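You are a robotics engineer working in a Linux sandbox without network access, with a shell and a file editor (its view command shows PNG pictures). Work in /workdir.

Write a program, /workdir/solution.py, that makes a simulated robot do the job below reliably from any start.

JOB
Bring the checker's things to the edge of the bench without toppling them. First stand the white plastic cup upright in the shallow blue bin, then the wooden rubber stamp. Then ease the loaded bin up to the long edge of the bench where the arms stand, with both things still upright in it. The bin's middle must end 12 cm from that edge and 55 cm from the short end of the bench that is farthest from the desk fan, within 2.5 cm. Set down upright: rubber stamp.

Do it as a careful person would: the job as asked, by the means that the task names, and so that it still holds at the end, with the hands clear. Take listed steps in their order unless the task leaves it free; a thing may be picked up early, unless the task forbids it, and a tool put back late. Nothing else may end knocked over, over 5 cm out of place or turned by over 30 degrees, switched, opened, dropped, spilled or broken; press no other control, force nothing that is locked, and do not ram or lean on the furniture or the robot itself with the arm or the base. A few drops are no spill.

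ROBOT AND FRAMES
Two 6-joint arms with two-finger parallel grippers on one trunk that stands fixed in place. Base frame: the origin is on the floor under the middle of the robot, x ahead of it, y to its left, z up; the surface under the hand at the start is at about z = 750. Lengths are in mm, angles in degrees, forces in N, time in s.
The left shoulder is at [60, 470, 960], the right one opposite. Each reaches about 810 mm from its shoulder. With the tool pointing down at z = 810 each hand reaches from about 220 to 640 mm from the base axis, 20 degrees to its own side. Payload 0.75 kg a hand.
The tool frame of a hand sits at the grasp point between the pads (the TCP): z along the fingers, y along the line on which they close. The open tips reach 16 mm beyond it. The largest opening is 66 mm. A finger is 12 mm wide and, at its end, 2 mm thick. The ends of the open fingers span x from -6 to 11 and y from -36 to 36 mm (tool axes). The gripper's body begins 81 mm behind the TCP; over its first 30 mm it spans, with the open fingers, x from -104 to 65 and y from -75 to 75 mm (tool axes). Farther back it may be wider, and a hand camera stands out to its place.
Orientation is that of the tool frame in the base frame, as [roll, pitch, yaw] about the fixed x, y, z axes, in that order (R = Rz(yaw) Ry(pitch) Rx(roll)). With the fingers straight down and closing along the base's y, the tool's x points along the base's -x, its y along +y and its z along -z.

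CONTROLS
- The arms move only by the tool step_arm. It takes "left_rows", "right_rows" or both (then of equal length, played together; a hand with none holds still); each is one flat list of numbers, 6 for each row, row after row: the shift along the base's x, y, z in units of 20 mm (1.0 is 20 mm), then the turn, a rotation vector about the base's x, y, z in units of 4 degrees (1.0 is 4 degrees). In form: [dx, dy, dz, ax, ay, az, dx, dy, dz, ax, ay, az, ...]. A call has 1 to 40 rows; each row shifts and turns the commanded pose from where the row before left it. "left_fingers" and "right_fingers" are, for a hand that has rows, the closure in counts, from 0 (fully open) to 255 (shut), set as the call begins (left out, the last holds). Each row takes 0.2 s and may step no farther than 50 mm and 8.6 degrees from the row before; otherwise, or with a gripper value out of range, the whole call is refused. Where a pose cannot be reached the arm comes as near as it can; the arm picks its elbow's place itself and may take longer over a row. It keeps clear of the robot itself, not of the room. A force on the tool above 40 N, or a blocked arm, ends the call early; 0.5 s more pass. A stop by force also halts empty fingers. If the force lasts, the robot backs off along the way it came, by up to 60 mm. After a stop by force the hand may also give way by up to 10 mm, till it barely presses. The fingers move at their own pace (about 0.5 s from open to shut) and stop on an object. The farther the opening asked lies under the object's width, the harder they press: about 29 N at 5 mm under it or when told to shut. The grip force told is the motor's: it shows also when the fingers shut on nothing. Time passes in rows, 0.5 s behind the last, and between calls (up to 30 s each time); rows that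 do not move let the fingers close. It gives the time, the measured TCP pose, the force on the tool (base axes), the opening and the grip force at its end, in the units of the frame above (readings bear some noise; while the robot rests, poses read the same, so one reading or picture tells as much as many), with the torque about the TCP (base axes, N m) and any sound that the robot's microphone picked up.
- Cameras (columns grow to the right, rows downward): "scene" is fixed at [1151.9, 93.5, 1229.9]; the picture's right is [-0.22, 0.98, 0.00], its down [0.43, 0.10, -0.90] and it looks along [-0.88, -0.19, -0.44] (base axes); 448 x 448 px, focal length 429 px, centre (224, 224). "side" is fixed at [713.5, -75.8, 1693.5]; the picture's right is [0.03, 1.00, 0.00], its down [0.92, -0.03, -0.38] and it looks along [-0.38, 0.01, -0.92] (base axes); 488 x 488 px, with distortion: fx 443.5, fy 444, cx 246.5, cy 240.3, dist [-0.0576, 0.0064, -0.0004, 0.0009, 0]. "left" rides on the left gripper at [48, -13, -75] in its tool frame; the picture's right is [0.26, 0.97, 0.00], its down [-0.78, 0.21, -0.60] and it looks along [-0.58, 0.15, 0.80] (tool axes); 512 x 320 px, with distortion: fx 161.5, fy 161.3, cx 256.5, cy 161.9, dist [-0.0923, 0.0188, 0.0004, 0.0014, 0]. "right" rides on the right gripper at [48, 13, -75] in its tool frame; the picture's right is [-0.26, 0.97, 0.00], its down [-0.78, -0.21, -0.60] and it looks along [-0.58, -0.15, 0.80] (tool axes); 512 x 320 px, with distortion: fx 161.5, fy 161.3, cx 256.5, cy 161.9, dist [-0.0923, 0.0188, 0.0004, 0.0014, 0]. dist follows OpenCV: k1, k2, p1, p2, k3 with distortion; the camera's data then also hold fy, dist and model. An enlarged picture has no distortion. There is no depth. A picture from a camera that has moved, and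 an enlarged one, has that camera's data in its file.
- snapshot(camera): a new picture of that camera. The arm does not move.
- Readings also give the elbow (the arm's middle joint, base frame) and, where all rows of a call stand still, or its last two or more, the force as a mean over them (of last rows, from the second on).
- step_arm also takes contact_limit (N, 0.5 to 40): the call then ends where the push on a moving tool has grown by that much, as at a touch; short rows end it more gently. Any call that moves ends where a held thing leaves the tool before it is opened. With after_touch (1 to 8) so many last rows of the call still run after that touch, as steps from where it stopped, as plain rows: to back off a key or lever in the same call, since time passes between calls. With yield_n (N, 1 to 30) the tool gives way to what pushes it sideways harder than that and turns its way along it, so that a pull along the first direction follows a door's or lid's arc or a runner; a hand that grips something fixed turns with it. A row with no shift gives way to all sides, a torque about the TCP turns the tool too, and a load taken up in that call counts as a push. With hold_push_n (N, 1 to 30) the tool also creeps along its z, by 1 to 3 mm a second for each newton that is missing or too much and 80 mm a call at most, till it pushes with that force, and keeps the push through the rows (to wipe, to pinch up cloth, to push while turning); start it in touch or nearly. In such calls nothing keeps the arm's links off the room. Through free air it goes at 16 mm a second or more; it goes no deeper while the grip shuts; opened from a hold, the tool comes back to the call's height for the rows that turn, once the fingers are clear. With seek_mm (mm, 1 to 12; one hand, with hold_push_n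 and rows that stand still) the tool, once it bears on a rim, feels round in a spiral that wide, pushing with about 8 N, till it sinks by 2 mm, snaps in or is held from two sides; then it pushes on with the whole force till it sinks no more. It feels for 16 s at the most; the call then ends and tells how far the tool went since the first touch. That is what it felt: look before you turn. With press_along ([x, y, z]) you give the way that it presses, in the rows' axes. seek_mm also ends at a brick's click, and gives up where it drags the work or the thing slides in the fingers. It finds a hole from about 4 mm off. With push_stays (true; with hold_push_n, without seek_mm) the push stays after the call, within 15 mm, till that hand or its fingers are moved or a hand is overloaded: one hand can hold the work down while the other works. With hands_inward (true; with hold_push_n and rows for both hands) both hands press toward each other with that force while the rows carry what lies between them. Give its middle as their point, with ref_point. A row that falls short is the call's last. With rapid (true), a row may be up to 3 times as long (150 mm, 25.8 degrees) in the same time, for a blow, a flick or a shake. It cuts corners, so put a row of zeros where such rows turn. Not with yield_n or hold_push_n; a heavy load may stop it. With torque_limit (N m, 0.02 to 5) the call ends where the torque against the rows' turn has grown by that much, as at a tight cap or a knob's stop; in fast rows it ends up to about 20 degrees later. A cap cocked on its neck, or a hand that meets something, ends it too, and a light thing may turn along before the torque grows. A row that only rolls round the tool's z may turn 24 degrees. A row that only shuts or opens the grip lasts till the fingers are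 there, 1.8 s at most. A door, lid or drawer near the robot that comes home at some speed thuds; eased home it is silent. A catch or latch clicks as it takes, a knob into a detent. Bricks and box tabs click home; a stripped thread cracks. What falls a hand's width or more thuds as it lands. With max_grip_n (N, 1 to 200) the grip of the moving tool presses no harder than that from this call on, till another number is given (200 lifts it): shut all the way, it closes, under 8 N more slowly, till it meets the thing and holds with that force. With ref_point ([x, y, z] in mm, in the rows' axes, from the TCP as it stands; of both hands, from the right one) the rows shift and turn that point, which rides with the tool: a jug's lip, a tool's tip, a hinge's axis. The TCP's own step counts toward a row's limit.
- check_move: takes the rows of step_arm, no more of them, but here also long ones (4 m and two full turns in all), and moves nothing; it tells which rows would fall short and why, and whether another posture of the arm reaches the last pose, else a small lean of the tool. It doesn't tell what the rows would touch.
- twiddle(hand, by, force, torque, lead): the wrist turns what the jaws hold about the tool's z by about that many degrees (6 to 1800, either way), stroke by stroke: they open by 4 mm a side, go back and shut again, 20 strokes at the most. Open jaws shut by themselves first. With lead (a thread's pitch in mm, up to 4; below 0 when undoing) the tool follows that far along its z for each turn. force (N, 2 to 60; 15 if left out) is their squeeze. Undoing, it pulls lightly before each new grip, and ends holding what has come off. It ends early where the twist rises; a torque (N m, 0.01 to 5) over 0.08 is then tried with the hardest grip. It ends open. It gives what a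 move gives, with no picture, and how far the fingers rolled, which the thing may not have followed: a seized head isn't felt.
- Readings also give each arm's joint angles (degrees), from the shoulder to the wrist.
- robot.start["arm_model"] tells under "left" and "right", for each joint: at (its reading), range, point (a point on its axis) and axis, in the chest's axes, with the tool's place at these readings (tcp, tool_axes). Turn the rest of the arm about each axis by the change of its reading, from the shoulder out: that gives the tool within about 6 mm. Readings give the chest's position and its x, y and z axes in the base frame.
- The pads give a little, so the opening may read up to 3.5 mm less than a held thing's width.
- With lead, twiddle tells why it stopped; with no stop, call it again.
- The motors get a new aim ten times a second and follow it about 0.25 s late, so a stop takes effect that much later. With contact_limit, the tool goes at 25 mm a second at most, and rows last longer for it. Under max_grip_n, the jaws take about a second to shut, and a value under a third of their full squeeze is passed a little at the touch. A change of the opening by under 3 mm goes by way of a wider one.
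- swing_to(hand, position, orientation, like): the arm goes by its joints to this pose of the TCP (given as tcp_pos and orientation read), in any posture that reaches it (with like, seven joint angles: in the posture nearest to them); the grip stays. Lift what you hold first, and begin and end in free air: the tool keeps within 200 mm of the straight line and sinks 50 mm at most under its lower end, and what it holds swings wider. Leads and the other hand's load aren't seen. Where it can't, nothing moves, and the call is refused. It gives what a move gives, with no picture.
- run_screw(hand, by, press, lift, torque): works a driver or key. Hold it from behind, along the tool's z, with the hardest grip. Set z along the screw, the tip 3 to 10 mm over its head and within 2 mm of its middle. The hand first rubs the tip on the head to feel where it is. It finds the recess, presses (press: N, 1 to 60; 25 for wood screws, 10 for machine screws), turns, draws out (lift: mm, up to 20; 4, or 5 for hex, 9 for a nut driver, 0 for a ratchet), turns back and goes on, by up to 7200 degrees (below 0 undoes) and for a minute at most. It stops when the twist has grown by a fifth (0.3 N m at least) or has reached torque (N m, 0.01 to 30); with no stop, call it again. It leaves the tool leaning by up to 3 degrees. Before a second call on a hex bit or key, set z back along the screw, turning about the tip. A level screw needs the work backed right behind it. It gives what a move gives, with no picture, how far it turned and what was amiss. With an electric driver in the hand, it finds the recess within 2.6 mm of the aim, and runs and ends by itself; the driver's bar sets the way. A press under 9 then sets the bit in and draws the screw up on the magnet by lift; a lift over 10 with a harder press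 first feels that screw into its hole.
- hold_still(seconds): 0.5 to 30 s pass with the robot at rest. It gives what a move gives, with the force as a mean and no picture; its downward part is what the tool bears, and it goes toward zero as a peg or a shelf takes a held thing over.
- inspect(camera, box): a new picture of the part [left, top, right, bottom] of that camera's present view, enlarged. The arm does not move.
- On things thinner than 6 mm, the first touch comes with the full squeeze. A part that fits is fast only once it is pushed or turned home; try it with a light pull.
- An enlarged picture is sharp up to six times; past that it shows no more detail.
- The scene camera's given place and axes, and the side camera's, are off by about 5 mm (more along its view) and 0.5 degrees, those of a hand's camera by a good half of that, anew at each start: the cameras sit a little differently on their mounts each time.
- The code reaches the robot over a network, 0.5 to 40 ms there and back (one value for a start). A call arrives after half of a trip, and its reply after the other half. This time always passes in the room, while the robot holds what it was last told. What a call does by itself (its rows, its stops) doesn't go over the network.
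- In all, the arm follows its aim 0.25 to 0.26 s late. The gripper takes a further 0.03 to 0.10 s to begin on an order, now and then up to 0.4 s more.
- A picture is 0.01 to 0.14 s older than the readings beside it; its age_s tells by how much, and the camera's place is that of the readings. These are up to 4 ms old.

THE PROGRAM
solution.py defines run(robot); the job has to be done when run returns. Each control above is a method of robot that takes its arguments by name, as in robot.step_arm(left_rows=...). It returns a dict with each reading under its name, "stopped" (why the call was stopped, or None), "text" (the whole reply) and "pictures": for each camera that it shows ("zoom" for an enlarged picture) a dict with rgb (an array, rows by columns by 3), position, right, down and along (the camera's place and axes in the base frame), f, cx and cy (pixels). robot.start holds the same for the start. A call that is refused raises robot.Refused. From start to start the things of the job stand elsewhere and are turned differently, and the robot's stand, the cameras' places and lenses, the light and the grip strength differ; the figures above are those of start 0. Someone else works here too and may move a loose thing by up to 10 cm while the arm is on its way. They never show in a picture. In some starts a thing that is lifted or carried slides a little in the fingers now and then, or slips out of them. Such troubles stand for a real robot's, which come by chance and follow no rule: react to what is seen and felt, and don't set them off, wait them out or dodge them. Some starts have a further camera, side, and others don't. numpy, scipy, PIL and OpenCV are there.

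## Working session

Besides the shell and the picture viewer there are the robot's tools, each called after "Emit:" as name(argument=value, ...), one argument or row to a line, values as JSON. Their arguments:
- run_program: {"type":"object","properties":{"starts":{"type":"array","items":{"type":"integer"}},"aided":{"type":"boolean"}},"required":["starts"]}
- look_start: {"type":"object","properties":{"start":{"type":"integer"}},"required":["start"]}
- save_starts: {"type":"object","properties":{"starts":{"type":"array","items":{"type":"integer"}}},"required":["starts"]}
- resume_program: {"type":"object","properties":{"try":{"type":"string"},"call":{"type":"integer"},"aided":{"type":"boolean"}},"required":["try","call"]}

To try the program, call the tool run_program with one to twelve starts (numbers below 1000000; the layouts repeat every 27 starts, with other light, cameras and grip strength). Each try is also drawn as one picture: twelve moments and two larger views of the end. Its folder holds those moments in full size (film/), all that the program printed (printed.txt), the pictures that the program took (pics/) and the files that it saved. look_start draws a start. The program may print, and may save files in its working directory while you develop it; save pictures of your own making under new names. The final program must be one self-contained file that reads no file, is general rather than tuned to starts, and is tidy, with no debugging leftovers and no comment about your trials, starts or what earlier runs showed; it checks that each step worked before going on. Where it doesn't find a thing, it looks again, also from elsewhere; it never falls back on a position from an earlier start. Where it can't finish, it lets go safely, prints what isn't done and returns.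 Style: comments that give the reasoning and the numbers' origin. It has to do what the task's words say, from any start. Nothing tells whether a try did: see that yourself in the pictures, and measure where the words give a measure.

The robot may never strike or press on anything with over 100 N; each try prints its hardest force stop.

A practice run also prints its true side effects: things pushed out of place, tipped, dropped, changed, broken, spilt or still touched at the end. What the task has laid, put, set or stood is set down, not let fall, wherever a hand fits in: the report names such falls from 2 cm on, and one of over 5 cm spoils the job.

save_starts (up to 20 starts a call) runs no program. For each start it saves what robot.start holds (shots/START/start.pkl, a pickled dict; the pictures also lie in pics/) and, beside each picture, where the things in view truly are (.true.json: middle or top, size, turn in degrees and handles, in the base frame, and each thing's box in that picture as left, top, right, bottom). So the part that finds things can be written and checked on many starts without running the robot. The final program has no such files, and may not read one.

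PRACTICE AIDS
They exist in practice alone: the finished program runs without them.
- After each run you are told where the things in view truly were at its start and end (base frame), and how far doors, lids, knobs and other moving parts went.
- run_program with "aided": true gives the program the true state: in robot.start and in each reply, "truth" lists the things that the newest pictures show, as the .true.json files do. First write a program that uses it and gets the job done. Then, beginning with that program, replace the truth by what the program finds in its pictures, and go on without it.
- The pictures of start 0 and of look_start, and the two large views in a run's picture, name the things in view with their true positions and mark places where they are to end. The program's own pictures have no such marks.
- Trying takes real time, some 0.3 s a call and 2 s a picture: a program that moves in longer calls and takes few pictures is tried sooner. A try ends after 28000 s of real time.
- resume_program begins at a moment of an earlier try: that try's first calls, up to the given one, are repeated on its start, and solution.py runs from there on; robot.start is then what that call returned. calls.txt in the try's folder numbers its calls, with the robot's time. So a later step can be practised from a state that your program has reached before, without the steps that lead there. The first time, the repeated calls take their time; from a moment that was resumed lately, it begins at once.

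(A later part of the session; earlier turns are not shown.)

```bash
cd /workdir; cat > lst.py <<'E'
import json,glob,pickle,sys
for s in range(40):
    T={}
    for f in glob.glob(f'shots/{s}/pics/*.true.json'):
        for t in json.load(open(f))['things']: T[t['name']]=t
    d=pickle.load(open(f'shots/{s}/start.pkl','rb'))
    print(s,list(d['pictures']), 'L',d['left_tcp_pos'],'R',d['right_tcp_pos'], 'scene',d['pictures']['scene']['position'],d['pictures']['scene']['f'])
    for n in sorted(T):
        t=T[n]
        if n in('dial',):continue
        print('    ',n,t.get('centre',t.get('top')),t.get('size'),t.get('yaw'))
E
python3 lst.py | head -330
```

```text
0 ['scene', 'right', 'left', 'side'] L [333.8, 115.4, 988.2] R [327.4, -133.8, 1028.8] scene [1151.9   93.5 1229.9] 429.1
     bare bench strip [370.0, -100.0, 750.0] [1200.0, 240.0] 90.0
     batch card [570.0, 390.0, 751.0] [127.0, 76.0, 2.0] 94.0
     clockwork timer [555.0, 250.0, 767.0] [62.0, 62.0, 34.0] -110.0
     nozzle cap [635.0, -365.0, 838.0] [11.0, 10.0, 28.0] 65.0
     reject cup [475.0, -343.0, 800.0] [74.0, 72.0, 100.0] 58.0
     rubber stamp [398.0, 232.0, 788.0] [58.0, 30.0, 76.0] 142.0
     shallow bin [555.0, -13.0, 789.0] [212.0, 305.0, 78.0] 180.0
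     shallow blue bin [555.0, -13.0, 754.0] [168.0, 261.0] 180.0
1 ['scene', 'right', 'left', 'side'] L [285.6, 49.2, 1041.8] R [468.4, -360.8, 1001.6] scene [   5.7 -910.  1111.3] 463.0
     bare bench strip [370.0, -150.0, 750.0] [1200.0, 240.0] 90.0
     bench scale [665.0, -640.0, 759.0] [170.0, 220.0, 18.0] -90.0
     bench scale tare button [579.0, -695.0, 769.0] None None
     clockwork timer [555.0, 200.0, 767.0] [62.0, 62.0, 34.0] -110.0
     flask lid [893.0, -245.0, 947.0] [55.0, 55.0, 45.0] 90.0
     fresh glue bottle [700.0, -470.0, 798.0] [36.0, 19.0, 96.0] 115.0
     nozzle cap [700.0, -470.0, 838.0] [11.0, 10.0, 28.0] 115.0
     reject cup [426.0, -432.0, 800.0] [74.0, 72.0, 100.0] -8.0
     rubber stamp [359.0, 212.0, 788.0] [58.0, 30.0, 76.0] 106.0
     shallow bin [567.0, -171.0, 789.0] [212.0, 305.0, 78.0] 180.0
     shallow blue bin [567.0, -171.0, 754.0] [168.0, 261.0] 180.0
     tyre bag [793.0, -362.0, 775.0] None None
2 ['scene', 'right', 'left', 'side'] L [320.2, 151.5, 1053.1] R [329.9, -129.3, 1047.1] scene [1413.3 -658.8 1264. ] 615.4
     bare bench strip [370.0, -100.0, 750.0] [1200.0, 240.0] 90.0
     clockwork timer [555.0, 250.0, 767.0] [62.0, 62.0, 34.0] -110.0
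     nozzle cap [635.0, -365.0, 838.0] [11.0, 10.0, 28.0] 65.0
     reject cup [477.0, -367.0, 800.0] [74.0, 72.0, 100.0] -57.0
     rubber stamp [337.0, 293.0, 788.0] [58.0, 30.0, 76.0] 65.0
     shallow bin [545.0, -66.0, 789.0] [212.0, 305.0, 78.0] -180.0
     shallow blue bin [545.0, -66.0, 754.0] [168.0, 261.0] -180.0
3 ['scene', 'right', 'left', 'side'] L [337.5, 107.1, 979.5] R [360.3, -212.0, 972.8] scene [ 995.6  476.9 1242.5] 389.9
     bare bench strip [370.0, -150.0, 750.0] [1200.0, 240.0] 90.0
     batch card [570.0, 340.0, 751.0] [127.0, 76.0, 2.0] 94.0
     clockwork timer [555.0, 200.0, 767.0] [62.0, 62.0, 34.0] -110.0
     fresh glue bottle [635.0, -415.0, 798.0] [36.0, 19.0, 96.0] 65.0
     nozzle cap [700.0, -470.0, 838.0] [11.0, 10.0, 28.0] 115.0
     reject cup [299.0, -192.0, 800.0] [74.0, 72.0, 100.0] -3.0
     rubber stamp [340.0, 204.0, 788.0] [58.0, 30.0, 76.0] 15.0
     shallow bin [578.0, -143.0, 789.0] [212.0, 305.0, 78.0] -180.0
     shallow blue bin [578.0, -143.0, 754.0] [168.0, 261.0] -180.0
4 ['scene', 'right', 'left', 'side'] L [338.3, 102.5, 1046.0] R [365.1, -203.7, 984.1] scene [ -140.1 -1094.9  1264.8] 615.4
     bare bench strip [420.0, -100.0, 750.0] [1200.0, 240.0] 90.0
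     clockwork timer [605.0, 250.0, 767.0] [62.0, 62.0, 34.0] -110.0
     fresh glue bottle [685.0, -365.0, 798.0] [36.0, 19.0, 96.0] 65.0
     nozzle cap [685.0, -365.0, 838.0] [11.0, 10.0, 28.0] 65.0
     reject cup [328.0, -334.0, 800.0] [74.0, 72.0, 100.0] -3.0
     rubber stamp [493.0, 209.0, 788.0] [58.0, 30.0, 76.0] -69.0
     shallow bin [617.0, -82.0, 789.0] [212.0, 305.0, 78.0] -180.0
     shallow blue bin [617.0, -82.0, 754.0] [168.0, 261.0] -180.0
5 ['scene', 'right', 'left', 'side'] L [288.5, 33.7, 1054.0] R [370.6, -328.2, 1064.2] scene [ 775.7 -847.2 1242.7] 478.6
     bare bench strip [370.0, -250.0, 750.0] [1200.0, 240.0] 90.0
     clockwork timer [555.0, 100.0, 767.0] [62.0, 62.0, 34.0] -110.0
     fresh glue bottle [635.0, -515.0, 798.0] [36.0, 19.0, 96.0] 65.0
     nozzle cap [635.0, -515.0, 838.0] [11.0, 10.0, 28.0] 65.0
     reject cup [330.0, -339.0, 800.0] [74.0, 72.0, 100.0] 129.0
     rubber stamp [357.0, 139.0, 788.0] [58.0, 30.0, 76.0] 91.0
     shallow bin [653.0, -225.0, 789.0] [212.0, 305.0, 78.0] 180.0
     shallow blue bin [653.0, -225.0, 754.0] [168.0, 261.0] 180.0
6 ['scene', 'right', 'left', 'side'] L [418.8, 198.2, 964.1] R [334.8, -114.1, 1014.2] scene [1051.6 -409.2 1038.6] 603.1
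     bare bench strip [370.0, -50.0, 750.0] [1200.0, 240.0] 90.0
     batch card [570.0, 440.0, 751.0] [127.0, 76.0, 2.0] 94.0
     clockwork timer [555.0, 300.0, 767.0] [62.0, 62.0, 34.0] -110.0
     fresh glue bottle [635.0, -315.0, 798.0] [36.0, 19.0, 96.0] 65.0
     nozzle cap [635.0, -315.0, 838.0] [11.0, 10.0, 28.0] 65.0
     reject cup [295.0, -202.0, 800.0] [74.0, 72.0, 100.0] 145.0
     rubber stamp [306.0, 191.0, 788.0] [58.0, 30.0, 76.0] -140.0
     shallow bin [534.0, 8.0, 789.0] [212.0, 305.0, 78.0] 180.0
     shallow blue bin [534.0, 8.0, 754.0] [168.0, 261.0] 180.0
7 ['scene', 'right', 'left', 'side'] L [348.5, 59.5, 967.2] R [398.2, -254.2, 1048.0] scene [ 207.3 -992.6 1146.6] 483.8
     bare bench strip [320.0, -150.0, 750.0] [1200.0, 240.0] 90.0
     batch card [520.0, 340.0, 751.0] [127.0, 76.0, 2.0] 94.0
     clockwork timer [505.0, 200.0, 767.0] [62.0, 62.0, 34.0] -110.0
     fresh glue bottle [650.0, -470.0, 798.0] [36.0, 19.0, 96.0] 115.0
     nozzle cap [585.0, -415.0, 838.0] [11.0, 10.0, 28.0] 65.0
     reject cup [348.0, -407.0, 800.0] [74.0, 72.0, 100.0] 71.0
     rubber stamp [346.0, 29.0, 788.0] [58.0, 30.0, 76.0] -156.0
     shallow bin [583.0, -116.0, 789.0] [212.0, 305.0, 78.0] 180.0
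     shallow blue bin [583.0, -116.0, 754.0] [168.0, 261.0] 180.0
8 ['scene', 'right', 'left', 'side'] L [273.9, 93.8, 1058.5] R [359.1, -214.5, 1028.3] scene [ 205.4 -825.5 1149.6] 357.0
     bare bench strip [370.0, -100.0, 750.0] [1200.0, 240.0] 90.0
     clockwork timer [555.0, 250.0, 767.0] [62.0, 62.0, 34.0] -110.0
     fresh glue bottle [635.0, -365.0, 798.0] [36.0, 19.0, 96.0] 65.0
     nozzle cap [700.0, -420.0, 838.0] [11.0, 10.0, 28.0] 115.0
     reject cup [294.0, -189.0, 800.0] [74.0, 72.0, 100.0] -74.0
     rubber stamp [359.0, 264.0, 788.0] [58.0, 30.0, 76.0] 83.0
     shallow bin [611.0, -108.0, 789.0] [212.0, 305.0, 78.0] 180.0
     shallow blue bin [611.0, -108.0, 754.0] [168.0, 261.0] 180.0
9 ['scene', 'right', 'left', 'side'] L [318.8, 154.0, 1025.3] R [325.9, -138.7, 1032.7] scene [ 922.4 -652.  1189.9] 590.5
     bare bench strip [370.0, -100.0, 750.0] [1200.0, 240.0] 90.0
     batch card [570.0, 390.0, 751.0] [127.0, 76.0, 2.0] 94.0
     clockwork timer [555.0, 250.0, 767.0] [62.0, 62.0, 34.0] -110.0
     nozzle cap [635.0, -365.0, 838.0] [11.0, 10.0, 28.0] 65.0
     reject cup [395.0, -250.0, 800.0] [74.0, 72.0, 100.0] 107.0
     rubber stamp [340.0, 151.0, 788.0] [58.0, 30.0, 76.0] -151.0
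     shallow bin [599.0, -51.0, 789.0] [212.0, 305.0, 78.0] 180.0
     shallow blue bin [599.0, -51.0, 754.0] [168.0, 261.0] 180.0
10 ['scene', 'right', 'left', 'side'] L [331.1, 124.5, 982.4] R [373.4, -187.6, 991.4] scene [ 220.9 -746.4 1205.1] 404.7
     bare bench strip [370.0, -50.0, 750.0] [1200.0, 240.0] 90.0
     clockwork timer [555.0, 300.0, 767.0] [62.0, 62.0, 34.0] -110.0
     fresh glue bottle [700.0, -370.0, 798.0] [36.0, 19.0, 96.0] 115.0
     nozzle cap [700.0, -370.0, 838.0] [11.0, 10.0, 28.0] 115.0
     reject cup [296.0, -191.0, 800.0] [74.0, 72.0, 100.0] 1.0
     rubber stamp [366.0, 191.0, 788.0] [58.0, 30.0, 76.0] 119.0
     shallow bin [509.0, -31.0, 789.0] [212.0, 305.0, 78.0] -180.0
     shallow blue bin [509.0, -31.0, 754.0] [168.0, 261.0] -180.0
11 ['scene', 'right', 'left', 'side'] L [280.6, 71.3, 1053.4] R [356.8, -217.7, 983.2] scene [1068.8 -509.8 1190.4] 615.4
     bare bench strip [370.0, -150.0, 750.0] [1200.0, 240.0] 90.0
     clockwork timer [555.0, 200.0, 767.0] [62.0, 62.0, 34.0] -110.0
     fresh glue bottle [635.0, -415.0, 798.0] [36.0, 19.0, 96.0] 65.0
     nozzle cap [635.0, -415.0, 838.0] [11.0, 10.0, 28.0] 65.0
     reject cup [415.0, -338.0, 800.0] [74.0, 72.0, 100.0] 39.0
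     rubber stamp [384.0, 29.0, 788.0] [58.0, 30.0, 76.0] -65.0
     shallow bin [547.0, -68.0, 789.0] [212.0, 305.0, 78.0] -180.0
     shallow blue bin [547.0, -68.0, 754.0] [168.0, 261.0] -180.0
12 ['scene', 'right', 'left', 'side'] L [342.4, 91.3, 1037.8] R [416.2, -304.0, 990.1] scene [ 132.8 -869.7 1186.2] 419.4
     bare bench strip [370.0, -150.0, 750.0] [1200.0, 240.0] 90.0
     batch card [570.0, 340.0, 751.0] [127.0, 76.0, 2.0] 94.0
     clockwork timer [555.0, 200.0, 767.0] [62.0, 62.0, 34.0] -110.0
     fresh glue bottle [700.0, -470.0, 798.0] [36.0, 19.0, 96.0] 115.0
     nozzle cap [700.0, -470.0, 838.0] [11.0, 10.0, 28.0] 115.0
     reject cup [304.0, -231.0, 800.0] [74.0, 72.0, 100.0] -106.0
     rubber stamp [457.0, 76.0, 788.0] [58.0, 30.0, 76.0] 169.0
     shallow bin [633.0, -166.0, 789.0] [212.0, 305.0, 78.0] 180.0
     shallow blue bin [633.0, -166.0, 754.0] [168.0, 261.0] 180.0
     tyre bag [793.0, -362.0, 775.0] None None
13 ['scene', 'right', 'left', 'side'] L [410.2, 266.1, 969.2] R [348.1, -62.8, 966.9] scene [1139.8  -41.3 1215.4] 445.1
     bare bench strip [320.0, -50.0, 750.0] [1200.0, 240.0] 90.0
     batch card [520.0, 440.0, 751.0] [127.0, 76.0, 2.0] 94.0
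     clockwork timer [505.0, 300.0, 767.0] [62.0, 62.0, 34.0] -110.0
     fresh glue bottle [585.0, -315.0, 798.0] [36.0, 19.0, 96.0] 65.0
     ink pad [545.0, 585.0, 758.0] [110.0, 144.0, 16.0] 90.0
     nozzle cap [585.0, -315.0, 838.0] [11.0, 10.0, 28.0] 65.0
     plain toy head [808.0, 205.0, 779.0] [26.0, 21.0, 18.0] -61.0
     plastic flower [786.0, 347.0, 752.0] [13.0, 12.0, 4.0] -35.0
     reject cup [405.0, -208.0, 800.0] [74.0, 72.0, 100.0] -96.0
     rubber stamp [416.0, 374.0, 788.0] [58.0, 30.0, 76.0] 44.0
     shallow bin [554.0, 32.0, 789.0] [212.0, 305.0, 78.0] 180.0
     shallow blue bin [554.0, 32.0, 754.0] [168.0, 261.0] 180.0
     sponge [675.0, 500.0, 766.0] None None
14 ['scene', 'right', 'left', 'side'] L [444.4, 329.4, 1031.3] R [285.5, -52.1, 1024.4] scene [1184.5  192.5 1288.5] 469.3
     bare bench strip [320.0, 0.0, 750.0] [1200.0, 240.0] 90.0
     batch card [520.0, 490.0, 751.0] [127.0, 76.0, 2.0] 94.0
     clockwork timer [505.0, 350.0, 767.0] [62.0, 62.0, 34.0] -110.0
     fresh glue bottle [585.0, -265.0, 798.0] [36.0, 19.0, 96.0] 65.0
     ink pad [545.0, 635.0, 758.0] [110.0, 144.0, 16.0] 90.0
     nozzle cap [585.0, -265.0, 838.0] [11.0, 10.0, 28.0] 65.0
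     plain toy head [808.0, 255.0, 779.0] [26.0, 21.0, 18.0] -61.0
     plastic flower [786.0, 397.0, 752.0] [13.0, 12.0, 4.0] -35.0
     reject cup [321.0, -305.0, 800.0] [74.0, 72.0, 100.0] 92.0
     rubber stamp [367.0, 360.0, 788.0] [58.0, 30.0, 76.0] -47.0
     shallow bin [556.0, 31.0, 789.0] [212.0, 305.0, 78.0] 180.0
     shallow blue bin [556.0, 31.0, 754.0] [168.0, 261.0] 180.0
     sponge [675.0, 550.0, 766.0] None None
15 ['scene', 'right', 'left', 'side'] L [332.8, 122.2, 1014.8] R [466.7, -296.2, 976.4] scene [1073.4 -582.8 1203.2] 600.5
     bare bench strip [320.0, -100.0, 750.0] [1200.0, 240.0] 90.0
     bench scale [615.0, -590.0, 759.0] [170.0, 220.0, 18.0] -90.0
     bench scale tare button [529.0, -645.0, 769.0] None None
     clockwork timer [505.0, 250.0, 767.0] [62.0, 62.0, 34.0] -110.0
     flask lid [843.0, -195.0, 947.0] [55.0, 55.0, 45.0] 90.0
     fresh glue bottle [650.0, -420.0, 798.0] [36.0, 19.0, 96.0] 115.0
     nozzle cap [650.0, -420.0, 838.0] [11.0, 10.0, 28.0] 115.0
     reject cup [330.0, -405.0, 800.0] [74.0, 72.0, 100.0] -108.0
     rubber stamp [315.0, 99.0, 788.0] [58.0, 30.0, 76.0] -61.0
     shallow bin [553.0, -59.0, 789.0] [212.0, 305.0, 78.0] 180.0
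     shallow blue bin [553.0, -59.0, 754.0] [168.0, 261.0] 180.0
     tyre bag [743.0, -312.0, 775.0] None None
     vacuum flask [843.0, -195.0, 850.0] [54.0, 54.0, 200.0] 90.0
16 ['scene', 'right', 'left', 'side'] L [336.5, 108.5, 998.7] R [351.3, -277.0, 1033.2] scene [ 994.9  353.3 1236.4] 429.6
     bare bench strip [370.0, -100.0, 750.0] [1200.0, 240.0] 90.0
     batch card [570.0, 390.0, 751.0] [127.0, 76.0, 2.0] 94.0
     clockwork timer [555.0, 250.0, 767.0] [62.0, 62.0, 34.0] -110.0
     fresh glue bottle [635.0, -365.0, 798.0] [36.0, 19.0, 96.0] 65.0
     nozzle cap [700.0, -420.0, 838.0] [11.0, 10.0, 28.0] 115.0
     reject cup [418.0, -372.0, 800.0] [74.0, 72.0, 100.0] -173.0
     rubber stamp [325.0, 134.0, 788.0] [58.0, 30.0, 76.0] -135.0
     shallow bin [509.0, -134.0, 789.0] [212.0, 305.0, 78.0] 180.0
     shallow blue bin [509.0, -134.0, 754.0] [168.0, 261.0] 180.0
17 ['scene', 'right', 'left', 'side'] L [337.6, 108.9, 1030.3] R [325.0, -141.4, 1019.0] scene [ 793.7 -732.7 1116. ] 481.4
     bare bench strip [370.0, -50.0, 750.0] [1200.0, 240.0] 90.0
     clockwork timer [555.0, 300.0, 767.0] [62.0, 62.0, 34.0] -110.0
     fresh glue bottle [635.0, -315.0, 798.0] [36.0, 19.0, 96.0] 65.0
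     nozzle cap [635.0, -315.0, 838.0] [11.0, 10.0, 28.0] 65.0
     reject cup [344.0, -289.0, 800.0] [74.0, 72.0, 100.0] 96.0
     rubber stamp [423.0, 199.0, 788.0] [58.0, 30.0, 76.0] -140.0
     shallow bin [548.0, -28.0, 789.0] [212.0, 305.0, 78.0] 180.0
     shallow blue bin [548.0, -28.0, 754.0] [168.0, 261.0] 180.0
18 ['scene', 'right', 'left', 'side'] L [333.9, 118.4, 1036.3] R [327.4, -136.8, 1054.3] scene [ 503.5 -827.7 1163.2] 472.5
     bare bench strip [370.0, -50.0, 750.0] [1200.0, 240.0] 90.0
     clockwork timer [555.0, 300.0, 767.0] [62.0, 62.0, 34.0] -110.0
     nozzle cap [635.0, -315.0, 838.0] [11.0, 10.0, 28.0] 65.0
     reject cup [401.0, -282.0, 800.0] [74.0, 72.0, 100.0] 133.0
     rubber stamp [385.0, 185.0, 788.0] [58.0, 30.0, 76.0] -77.0
     shallow bin [535.0, -21.0, 789.0] [212.0, 305.0, 78.0] 180.0
     shallow blue bin [535.0, -21.0, 754.0] [168.0, 261.0] 180.0
19 ['scene', 'right', 'left', 'side'] L [343.9, 85.9, 1035.0] R [348.8, -230.9, 1059.5] scene [1272.2 -716.7 1321.6] 615.4
     bare bench strip [370.0, -150.0, 750.0] [1200.0, 240.0] 90.0
     batch card [570.0, 340.0, 751.0] [127.0, 76.0, 2.0] 94.0
     clockwork timer [555.0, 200.0, 767.0] [62.0, 62.0, 34.0] -110.0
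     fresh glue bottle [635.0, -415.0, 798.0] [36.0, 19.0, 96.0] 65.0
     nozzle cap [635.0, -415.0, 838.0] [11.0, 10.0, 28.0] 65.0
     reject cup [304.0, -274.0, 800.0] [74.0, 72.0, 100.0] 156.0
     rubber stamp [433.0, 211.0, 788.0] [58.0, 30.0, 76.0] 43.0
     shallow bin [550.0, -155.0, 789.0] [212.0, 305.0, 78.0] -180.0
     shallow blue bin [550.0, -155.0, 754.0] [168.0, 261.0] -180.0
20 ['scene', 'right', 'left', 'side'] L [342.7, 90.2, 984.5] R [359.3, -213.8, 1061.2] scene [ 788.7 -823.  1226.9] 422.3
     bare bench strip [370.0, -150.0, 750.0] [1200.0, 240.0] 90.0
     batch card [570.0, 340.0, 751.0] [127.0, 76.0, 2.0] 94.0
     clockwork timer [555.0, 200.0, 767.0] [62.0, 62.0, 34.0] -110.0
     fresh glue bottle [635.0, -415.0, 798.0] [36.0, 19.0, 96.0] 65.0
     nozzle cap [635.0, -415.0, 838.0] [11.0, 10.0, 28.0] 65.0
     reject cup [298.0, -392.0, 800.0] [74.0, 72.0, 100.0] -86.0
     rubber stamp [439.0, 181.0, 788.0] [58.0, 30.0, 76.0] 116.0
     shallow bin [625.0, -111.0, 789.0] [212.0, 305.0, 78.0] -180.0
     shallow blue bin [625.0, -111.0, 754.0] [168.0, 261.0] -180.0
21 ['scene', 'right', 'left', 'side'] L [381.0, 172.0, 971.9] R [381.8, -169.8, 994.7] scene [1102.3  178.6 1221.4] 548.6
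     bare bench strip [320.0, -100.0, 750.0] [1200.0, 240.0] 90.0
     batch card [520.0, 390.0, 751.0] [127.0, 76.0, 2.0] 94.0
     clockwork timer [505.0, 250.0, 767.0] [62.0, 62.0, 34.0] -110.0
     fresh glue bottle [585.0, -365.0, 798.0] [36.0, 19.0, 96.0] 65.0
     reject cup [417.0, -233.0, 800.0] [74.0, 72.0, 100.0] -141.0
     rubber stamp [223.0, 208.0, 788.0] [58.0, 30.0, 76.0] 151.0
     shallow bin [558.0, 27.0, 789.0] [212.0, 305.0, 78.0] -180.0
     shallow blue bin [558.0, 27.0, 754.0] [168.0, 261.0] -180.0
     tyre bag [744.0, -311.0, 775.0] None None
22 ['scene', 'right', 'left', 'side'] L [390.1, 150.3, 959.2] R [384.7, -282.5, 1050.3] scene [1166.4 -379.8 1293.3] 448.9
     bare bench strip [320.0, -100.0, 750.0] [1200.0, 240.0] 90.0
     batch card [520.0, 390.0, 751.0] [127.0, 76.0, 2.0] 94.0
     clockwork timer [505.0, 250.0, 767.0] [62.0, 62.0, 34.0] -110.0
     fresh glue bottle [650.0, -420.0, 798.0] [36.0, 19.0, 96.0] 115.0
     nozzle cap [650.0, -420.0, 838.0] [11.0, 10.0, 28.0] 115.0
     reject cup [410.0, -389.0, 800.0] [74.0, 72.0, 100.0] 54.0
     rubber stamp [365.0, 352.0, 788.0] [58.0, 30.0, 76.0] -91.0
     shallow bin [586.0, -159.0, 789.0] [212.0, 305.0, 78.0] 180.0
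     shallow blue bin [586.0, -159.0, 754.0] [168.0, 261.0] 180.0
23 ['scene', 'right', 'left', 'side'] L [341.8, 91.6, 1019.7] R [467.8, -362.9, 976.6] scene [1186.6 -370.  1245.9] 522.1
     bare bench strip [370.0, -100.0, 750.0] [1200.0, 240.0] 90.0
     bench scale [665.0, -590.0, 759.0] [170.0, 220.0, 18.0] -90.0
     clockwork timer [555.0, 250.0, 767.0] [62.0, 62.0, 34.0] -110.0
     fresh glue bottle [700.0, -420.0, 798.0] [36.0, 19.0, 96.0] 115.0
     nozzle cap [700.0, -420.0, 838.0] [11.0, 10.0, 28.0] 115.0
     reject cup [394.0, -361.0, 800.0] [74.0, 72.0, 100.0] 131.0
     rubber stamp [331.0, 272.0, 788.0] [58.0, 30.0, 76.0] 2.0
     shallow bin [576.0, -167.0, 789.0] [212.0, 305.0, 78.0] 180.0
     shallow blue bin [576.0, -167.0, 754.0] [168.0, 261.0] 180.0
     tyre bag [793.0, -312.0, 775.0] None None
24 ['scene', 'right', 'left', 'side'] L [383.3, 167.3, 982.2] R [336.7, -108.2, 1000.1] scene [1024.1 -439.3 1051.8] 577.1
     bare bench strip [370.0, -50.0, 750.0] [1200.0, 240.0] 90.0
     batch card [570.0, 440.0, 751.0] [127.0, 76.0, 2.0] 94.0
     clockwork timer [555.0, 300.0, 767.0] [62.0, 62.0, 34.0] -110.0
     fresh glue bottle [635.0, -315.0, 798.0] [36.0, 19.0, 96.0] 65.0
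     nozzle cap [635.0, -315.0, 838.0] [11.0, 10.0, 28.0] 65.0
     reject cup [314.0, -113.0, 800.0] [74.0, 72.0, 100.0] 87.0
     rubber stamp [339.0, 169.0, 788.0] [58.0, 30.0, 76.0] 75.0
     shallow bin [572.0, -1.0, 789.0] [212.0, 305.0, 78.0] -180.0
     shallow blue bin [572.0, -1.0, 754.0] [168.0, 261.0] -180.0
25 ['scene', 'right', 'left', 'side'] L [383.4, 167.5, 986.5] R [335.0, -114.7, 1050.8] scene [  -28.3 -1059.1  1293.6] 615.4
     bare bench strip [320.0, -150.0, 750.0] [1200.0, 240.0] 90.0
     batch card [520.0, 340.0, 751.0] [127.0, 76.0, 2.0] 94.0
     clockwork timer [505.0, 200.0, 767.0] [62.0, 62.0, 34.0] -110.0
     ink pad [545.0, 485.0, 758.0] [110.0, 144.0, 16.0] 90.0
     reject cup [298.0, -228.0, 800.0] [74.0, 72.0, 100.0] -127.0
     rubber stamp [347.0, 258.0, 788.0] [58.0, 30.0, 76.0] -142.0
     shallow bin [532.0, -27.0, 789.0] [212.0, 305.0, 78.0] 180.0
     shallow blue bin [532.0, -27.0, 754.0] [168.0, 261.0] 180.0
     sponge [675.0, 400.0, 766.0] None None
26 ['scene', 'right', 'left', 'side'] L [349.4, 54.7, 972.2] R [395.1, -247.2, 1017.8] scene [ 780.1 -755.4 1194. ] 549.6
     bare bench strip [370.0, -100.0, 750.0] [1200.0, 240.0] 90.0
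     clockwork timer [555.0, 250.0, 767.0] [62.0, 62.0, 34.0] -110.0
     fresh glue bottle [700.0, -420.0, 798.0] [36.0, 19.0, 96.0] 115.0
     nozzle cap [700.0, -420.0, 838.0] [11.0, 10.0, 28.0] 115.0
     reject cup [335.0, -234.0, 800.0] [74.0, 72.0, 100.0] 169.0
     rubber stamp [357.0, 78.0, 788.0] [58.0, 30.0, 76.0] -110.0
     shallow bin [552.0, -180.0, 789.0] [212.0, 305.0, 78.0] 180.0
     shallow blue bin [552.0, -180.0, 754.0] [168.0, 261.0] 180.0
27 ['scene', 'right', 'left', 'side'] L [335.4, 112.6, 1038.7] R [367.8, -198.1, 990.4] scene [  -67.1 -1102.4  1296.1] 615.4
     bare bench strip [370.0, -100.0, 750.0] [1200.0, 240.0] 90.0
     clockwork timer [555.0, 250.0, 767.0] [62.0, 62.0, 34.0] -110.0
     fresh glue bottle [635.0, -365.0, 798.0] [36.0, 19.0, 96.0] 65.0
     nozzle cap [700.0, -420.0, 838.0] [11.0, 10.0, 28.0] 115.0
     reject cup [475.0, -343.0, 800.0] [74.0, 72.0, 100.0] 58.0
     rubber stamp [398.0, 232.0, 788.0] [58.0, 30.0, 76.0] 142.0
     shallow bin [555.0, -13.0, 789.0] [212.0, 305.0, 78.0] 180.0
     shallow blue bin [555.0, -13.0, 754.0] [168.0, 261.0] 180.0
28 ['scene', 'right', 'left', 'side'] L [351.5, 36.2, 990.4] R [453.4, -395.7, 1025.0] scene [ 949.7 -807.6 1109.5] 615.4
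     bare bench strip [370.0, -150.0, 750.0] [1200.0, 240.0] 90.0
     batch card [570.0, 340.0, 751.0] [127.0, 76.0, 2.0] 94.0
     bench scale [665.0, -640.0, 759.0] [170.0, 220.0, 18.0] -90.0
     bench scale tare button [579.0, -695.0, 769.0] None None
     clockwork timer [555.0, 200.0, 767.0] [62.0, 62.0, 34.0] -110.0
     fresh glue bottle [700.0, -470.0, 798.0] [36.0, 19.0, 96.0] 115.0
     nozzle cap [700.0, -470.0, 838.0] [11.0, 10.0, 28.0] 115.0
     reject cup [426.0, -432.0, 800.0] [74.0, 72.0, 100.0] -8.0
     rubber stamp [359.0, 212.0, 788.0] [58.0, 30.0, 76.0] 106.0
     shallow bin [567.0, -171.0, 789.0] [212.0, 305.0, 78.0] 180.0
     shallow blue bin [567.0, -171.0, 754.0] [168.0, 261.0] 180.0
     tyre bag [793.0, -362.0, 775.0] None None
29 ['scene', 'right', 'left', 'side'] L [338.9, 101.7, 975.5] R [327.5, -134.1, 1005.3] scene [1004.  -650.4 1159.9] 587.1
     bare bench strip [370.0, -100.0, 750.0] [1200.0, 240.0] 90.0
     batch card [570.0, 390.0, 751.0] [127.0, 76.0, 2.0] 94.0
     clockwork timer [555.0, 250.0, 767.0] [62.0, 62.0, 34.0] -110.0
     fresh glue bottle [635.0, -365.0, 798.0] [36.0, 19.0, 96.0] 65.0
     nozzle cap [635.0, -365.0, 838.0] [11.0, 10.0, 28.0] 65.0
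     reject cup [477.0, -367.0, 800.0] [74.0, 72.0, 100.0] -57.0
     rubber stamp [337.0, 293.0, 788.0] [58.0, 30.0, 76.0] 65.0
     shallow bin [545.0, -66.0, 789.0] [212.0, 305.0, 78.0] 180.0
     shallow blue bin [545.0, -66.0, 754.0] [168.0, 261.0] 180.0
30 ['scene', 'right', 'left', 'side'] L [344.9, 81.7, 995.9] R [415.4, -274.1, 990.4] scene [1317.  1117.8 1554.7] 615.4
     bare bench strip [370.0, -150.0, 750.0] [1200.0, 240.0] 90.0
     batch card [570.0, 340.0, 751.0] [127.0, 76.0, 2.0] 94.0
     clockwork timer [555.0, 200.0, 767.0] [62.0, 62.0, 34.0] -110.0
     fresh glue bottle [700.0, -470.0, 798.0] [36.0, 19.0, 96.0] 115.0
     nozzle cap [700.0, -470.0, 838.0] [11.0, 10.0, 28.0] 115.0
     reject cup [299.0, -192.0, 800.0] [74.0, 72.0, 100.0] -3.0
     rubber stamp [340.0, 204.0, 788.0] [58.0, 30.0, 76.0] 15.0
     shallow bin [578.0, -143.0, 789.0] [212.0, 305.0, 78.0] 180.0
     shallow blue bin [578.0, -143.0, 754.0] [168.0, 261.0] 180.0
     tyre bag [793.0, -362.0, 775.0] None None
31 ['scene', 'right', 'left', 'side'] L [340.6, 95.4, 1015.1] R [325.5, -140.1, 1005.9] scene [1012.3 -603.8 1206.1] 483.6
     bare bench strip [420.0, -100.0, 750.0] [1200.0, 240.0] 90.0
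     clockwork timer [605.0, 250.0, 767.0] [62.0, 62.0, 34.0] -110.0
     reject cup [328.0, -334.0, 800.0] [74.0, 72.0, 100.0] -3.0
     rubber stamp [493.0, 209.0, 788.0] [58.0, 30.0, 76.0] -69.0
     shallow bin [617.0, -82.0, 789.0] [212.0, 305.0, 78.0] 180.0
     shallow blue bin [617.0, -82.0, 754.0] [168.0, 261.0] 180.0
32 ['scene', 'right', 'left', 'side'] L [290.3, 6.4, 1043.2] R [397.1, -367.2, 965.3] scene [ 330.2 -922.3 1234. ] 361.6
     bare bench strip [370.0, -250.0, 750.0] [1200.0, 240.0] 90.0
     clockwork timer [555.0, 100.0, 767.0] [62.0, 62.0, 34.0] -110.0
     fresh glue bottle [700.0, -570.0, 798.0] [36.0, 19.0, 96.0] 115.0
     nozzle cap [700.0, -570.0, 838.0] [11.0, 10.0, 28.0] 115.0
     reject cup [330.0, -339.0, 800.0] [74.0, 72.0, 100.0] 129.0Exception ignored on flushing sys.stdout:
BrokenPipeError: [Errno 32] Broken pipe
```

```bash
cd /workdir; cat > mont.py <<'E'
import cv2,numpy as np,sys,os
def mont(files,cols,out,size=None,labels=None):
    ims=[]
    for i,f in enumerate(files):
        im=cv2.imread(f) if isinstance(f,str) else f.copy()
        if im is None: im=np.zeros((100,100,3),np.uint8)
        if size: im=cv2.resize(im,size,interpolation=cv2.INTER_AREA if size[0]<im.shape[1] else cv2.INTER_CUBIC)
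        if labels: cv2.putText(im,str(labels[i]),(4,18),0,0.6,(0,0,255),2)
        ims.append(im)
    h=max(i.shape[0] for i in ims);w=max(i.shape[1] for i in ims)
    rows=-(-len(ims)//cols)
    M=np.zeros((rows*h,cols*w,3),np.uint8)
    for i,im in enumerate(ims): M[i//cols*h:i//cols*h+im.shape[0],i%cols*w:i%cols*w+im.shape[1]]=im
    cv2.imwrite(out,M)
E
mkdir -p v; python3 -c "
from mont import *
mont([f'shots/{s}/pics/000_scene.png' for s in range(12)],4,'v/scene_a.png',labels=range(12))
mont([f'shots/{s}/pics/000_scene.png' for s in range(12,28)],4,'v/scene_b.png',labels=range(12,28))
mont([f'shots/{s}/pics/000_side.png' for s in range(12)],4,'v/side_a.png',labels=range(12))
"
```

```text
(no output)
```

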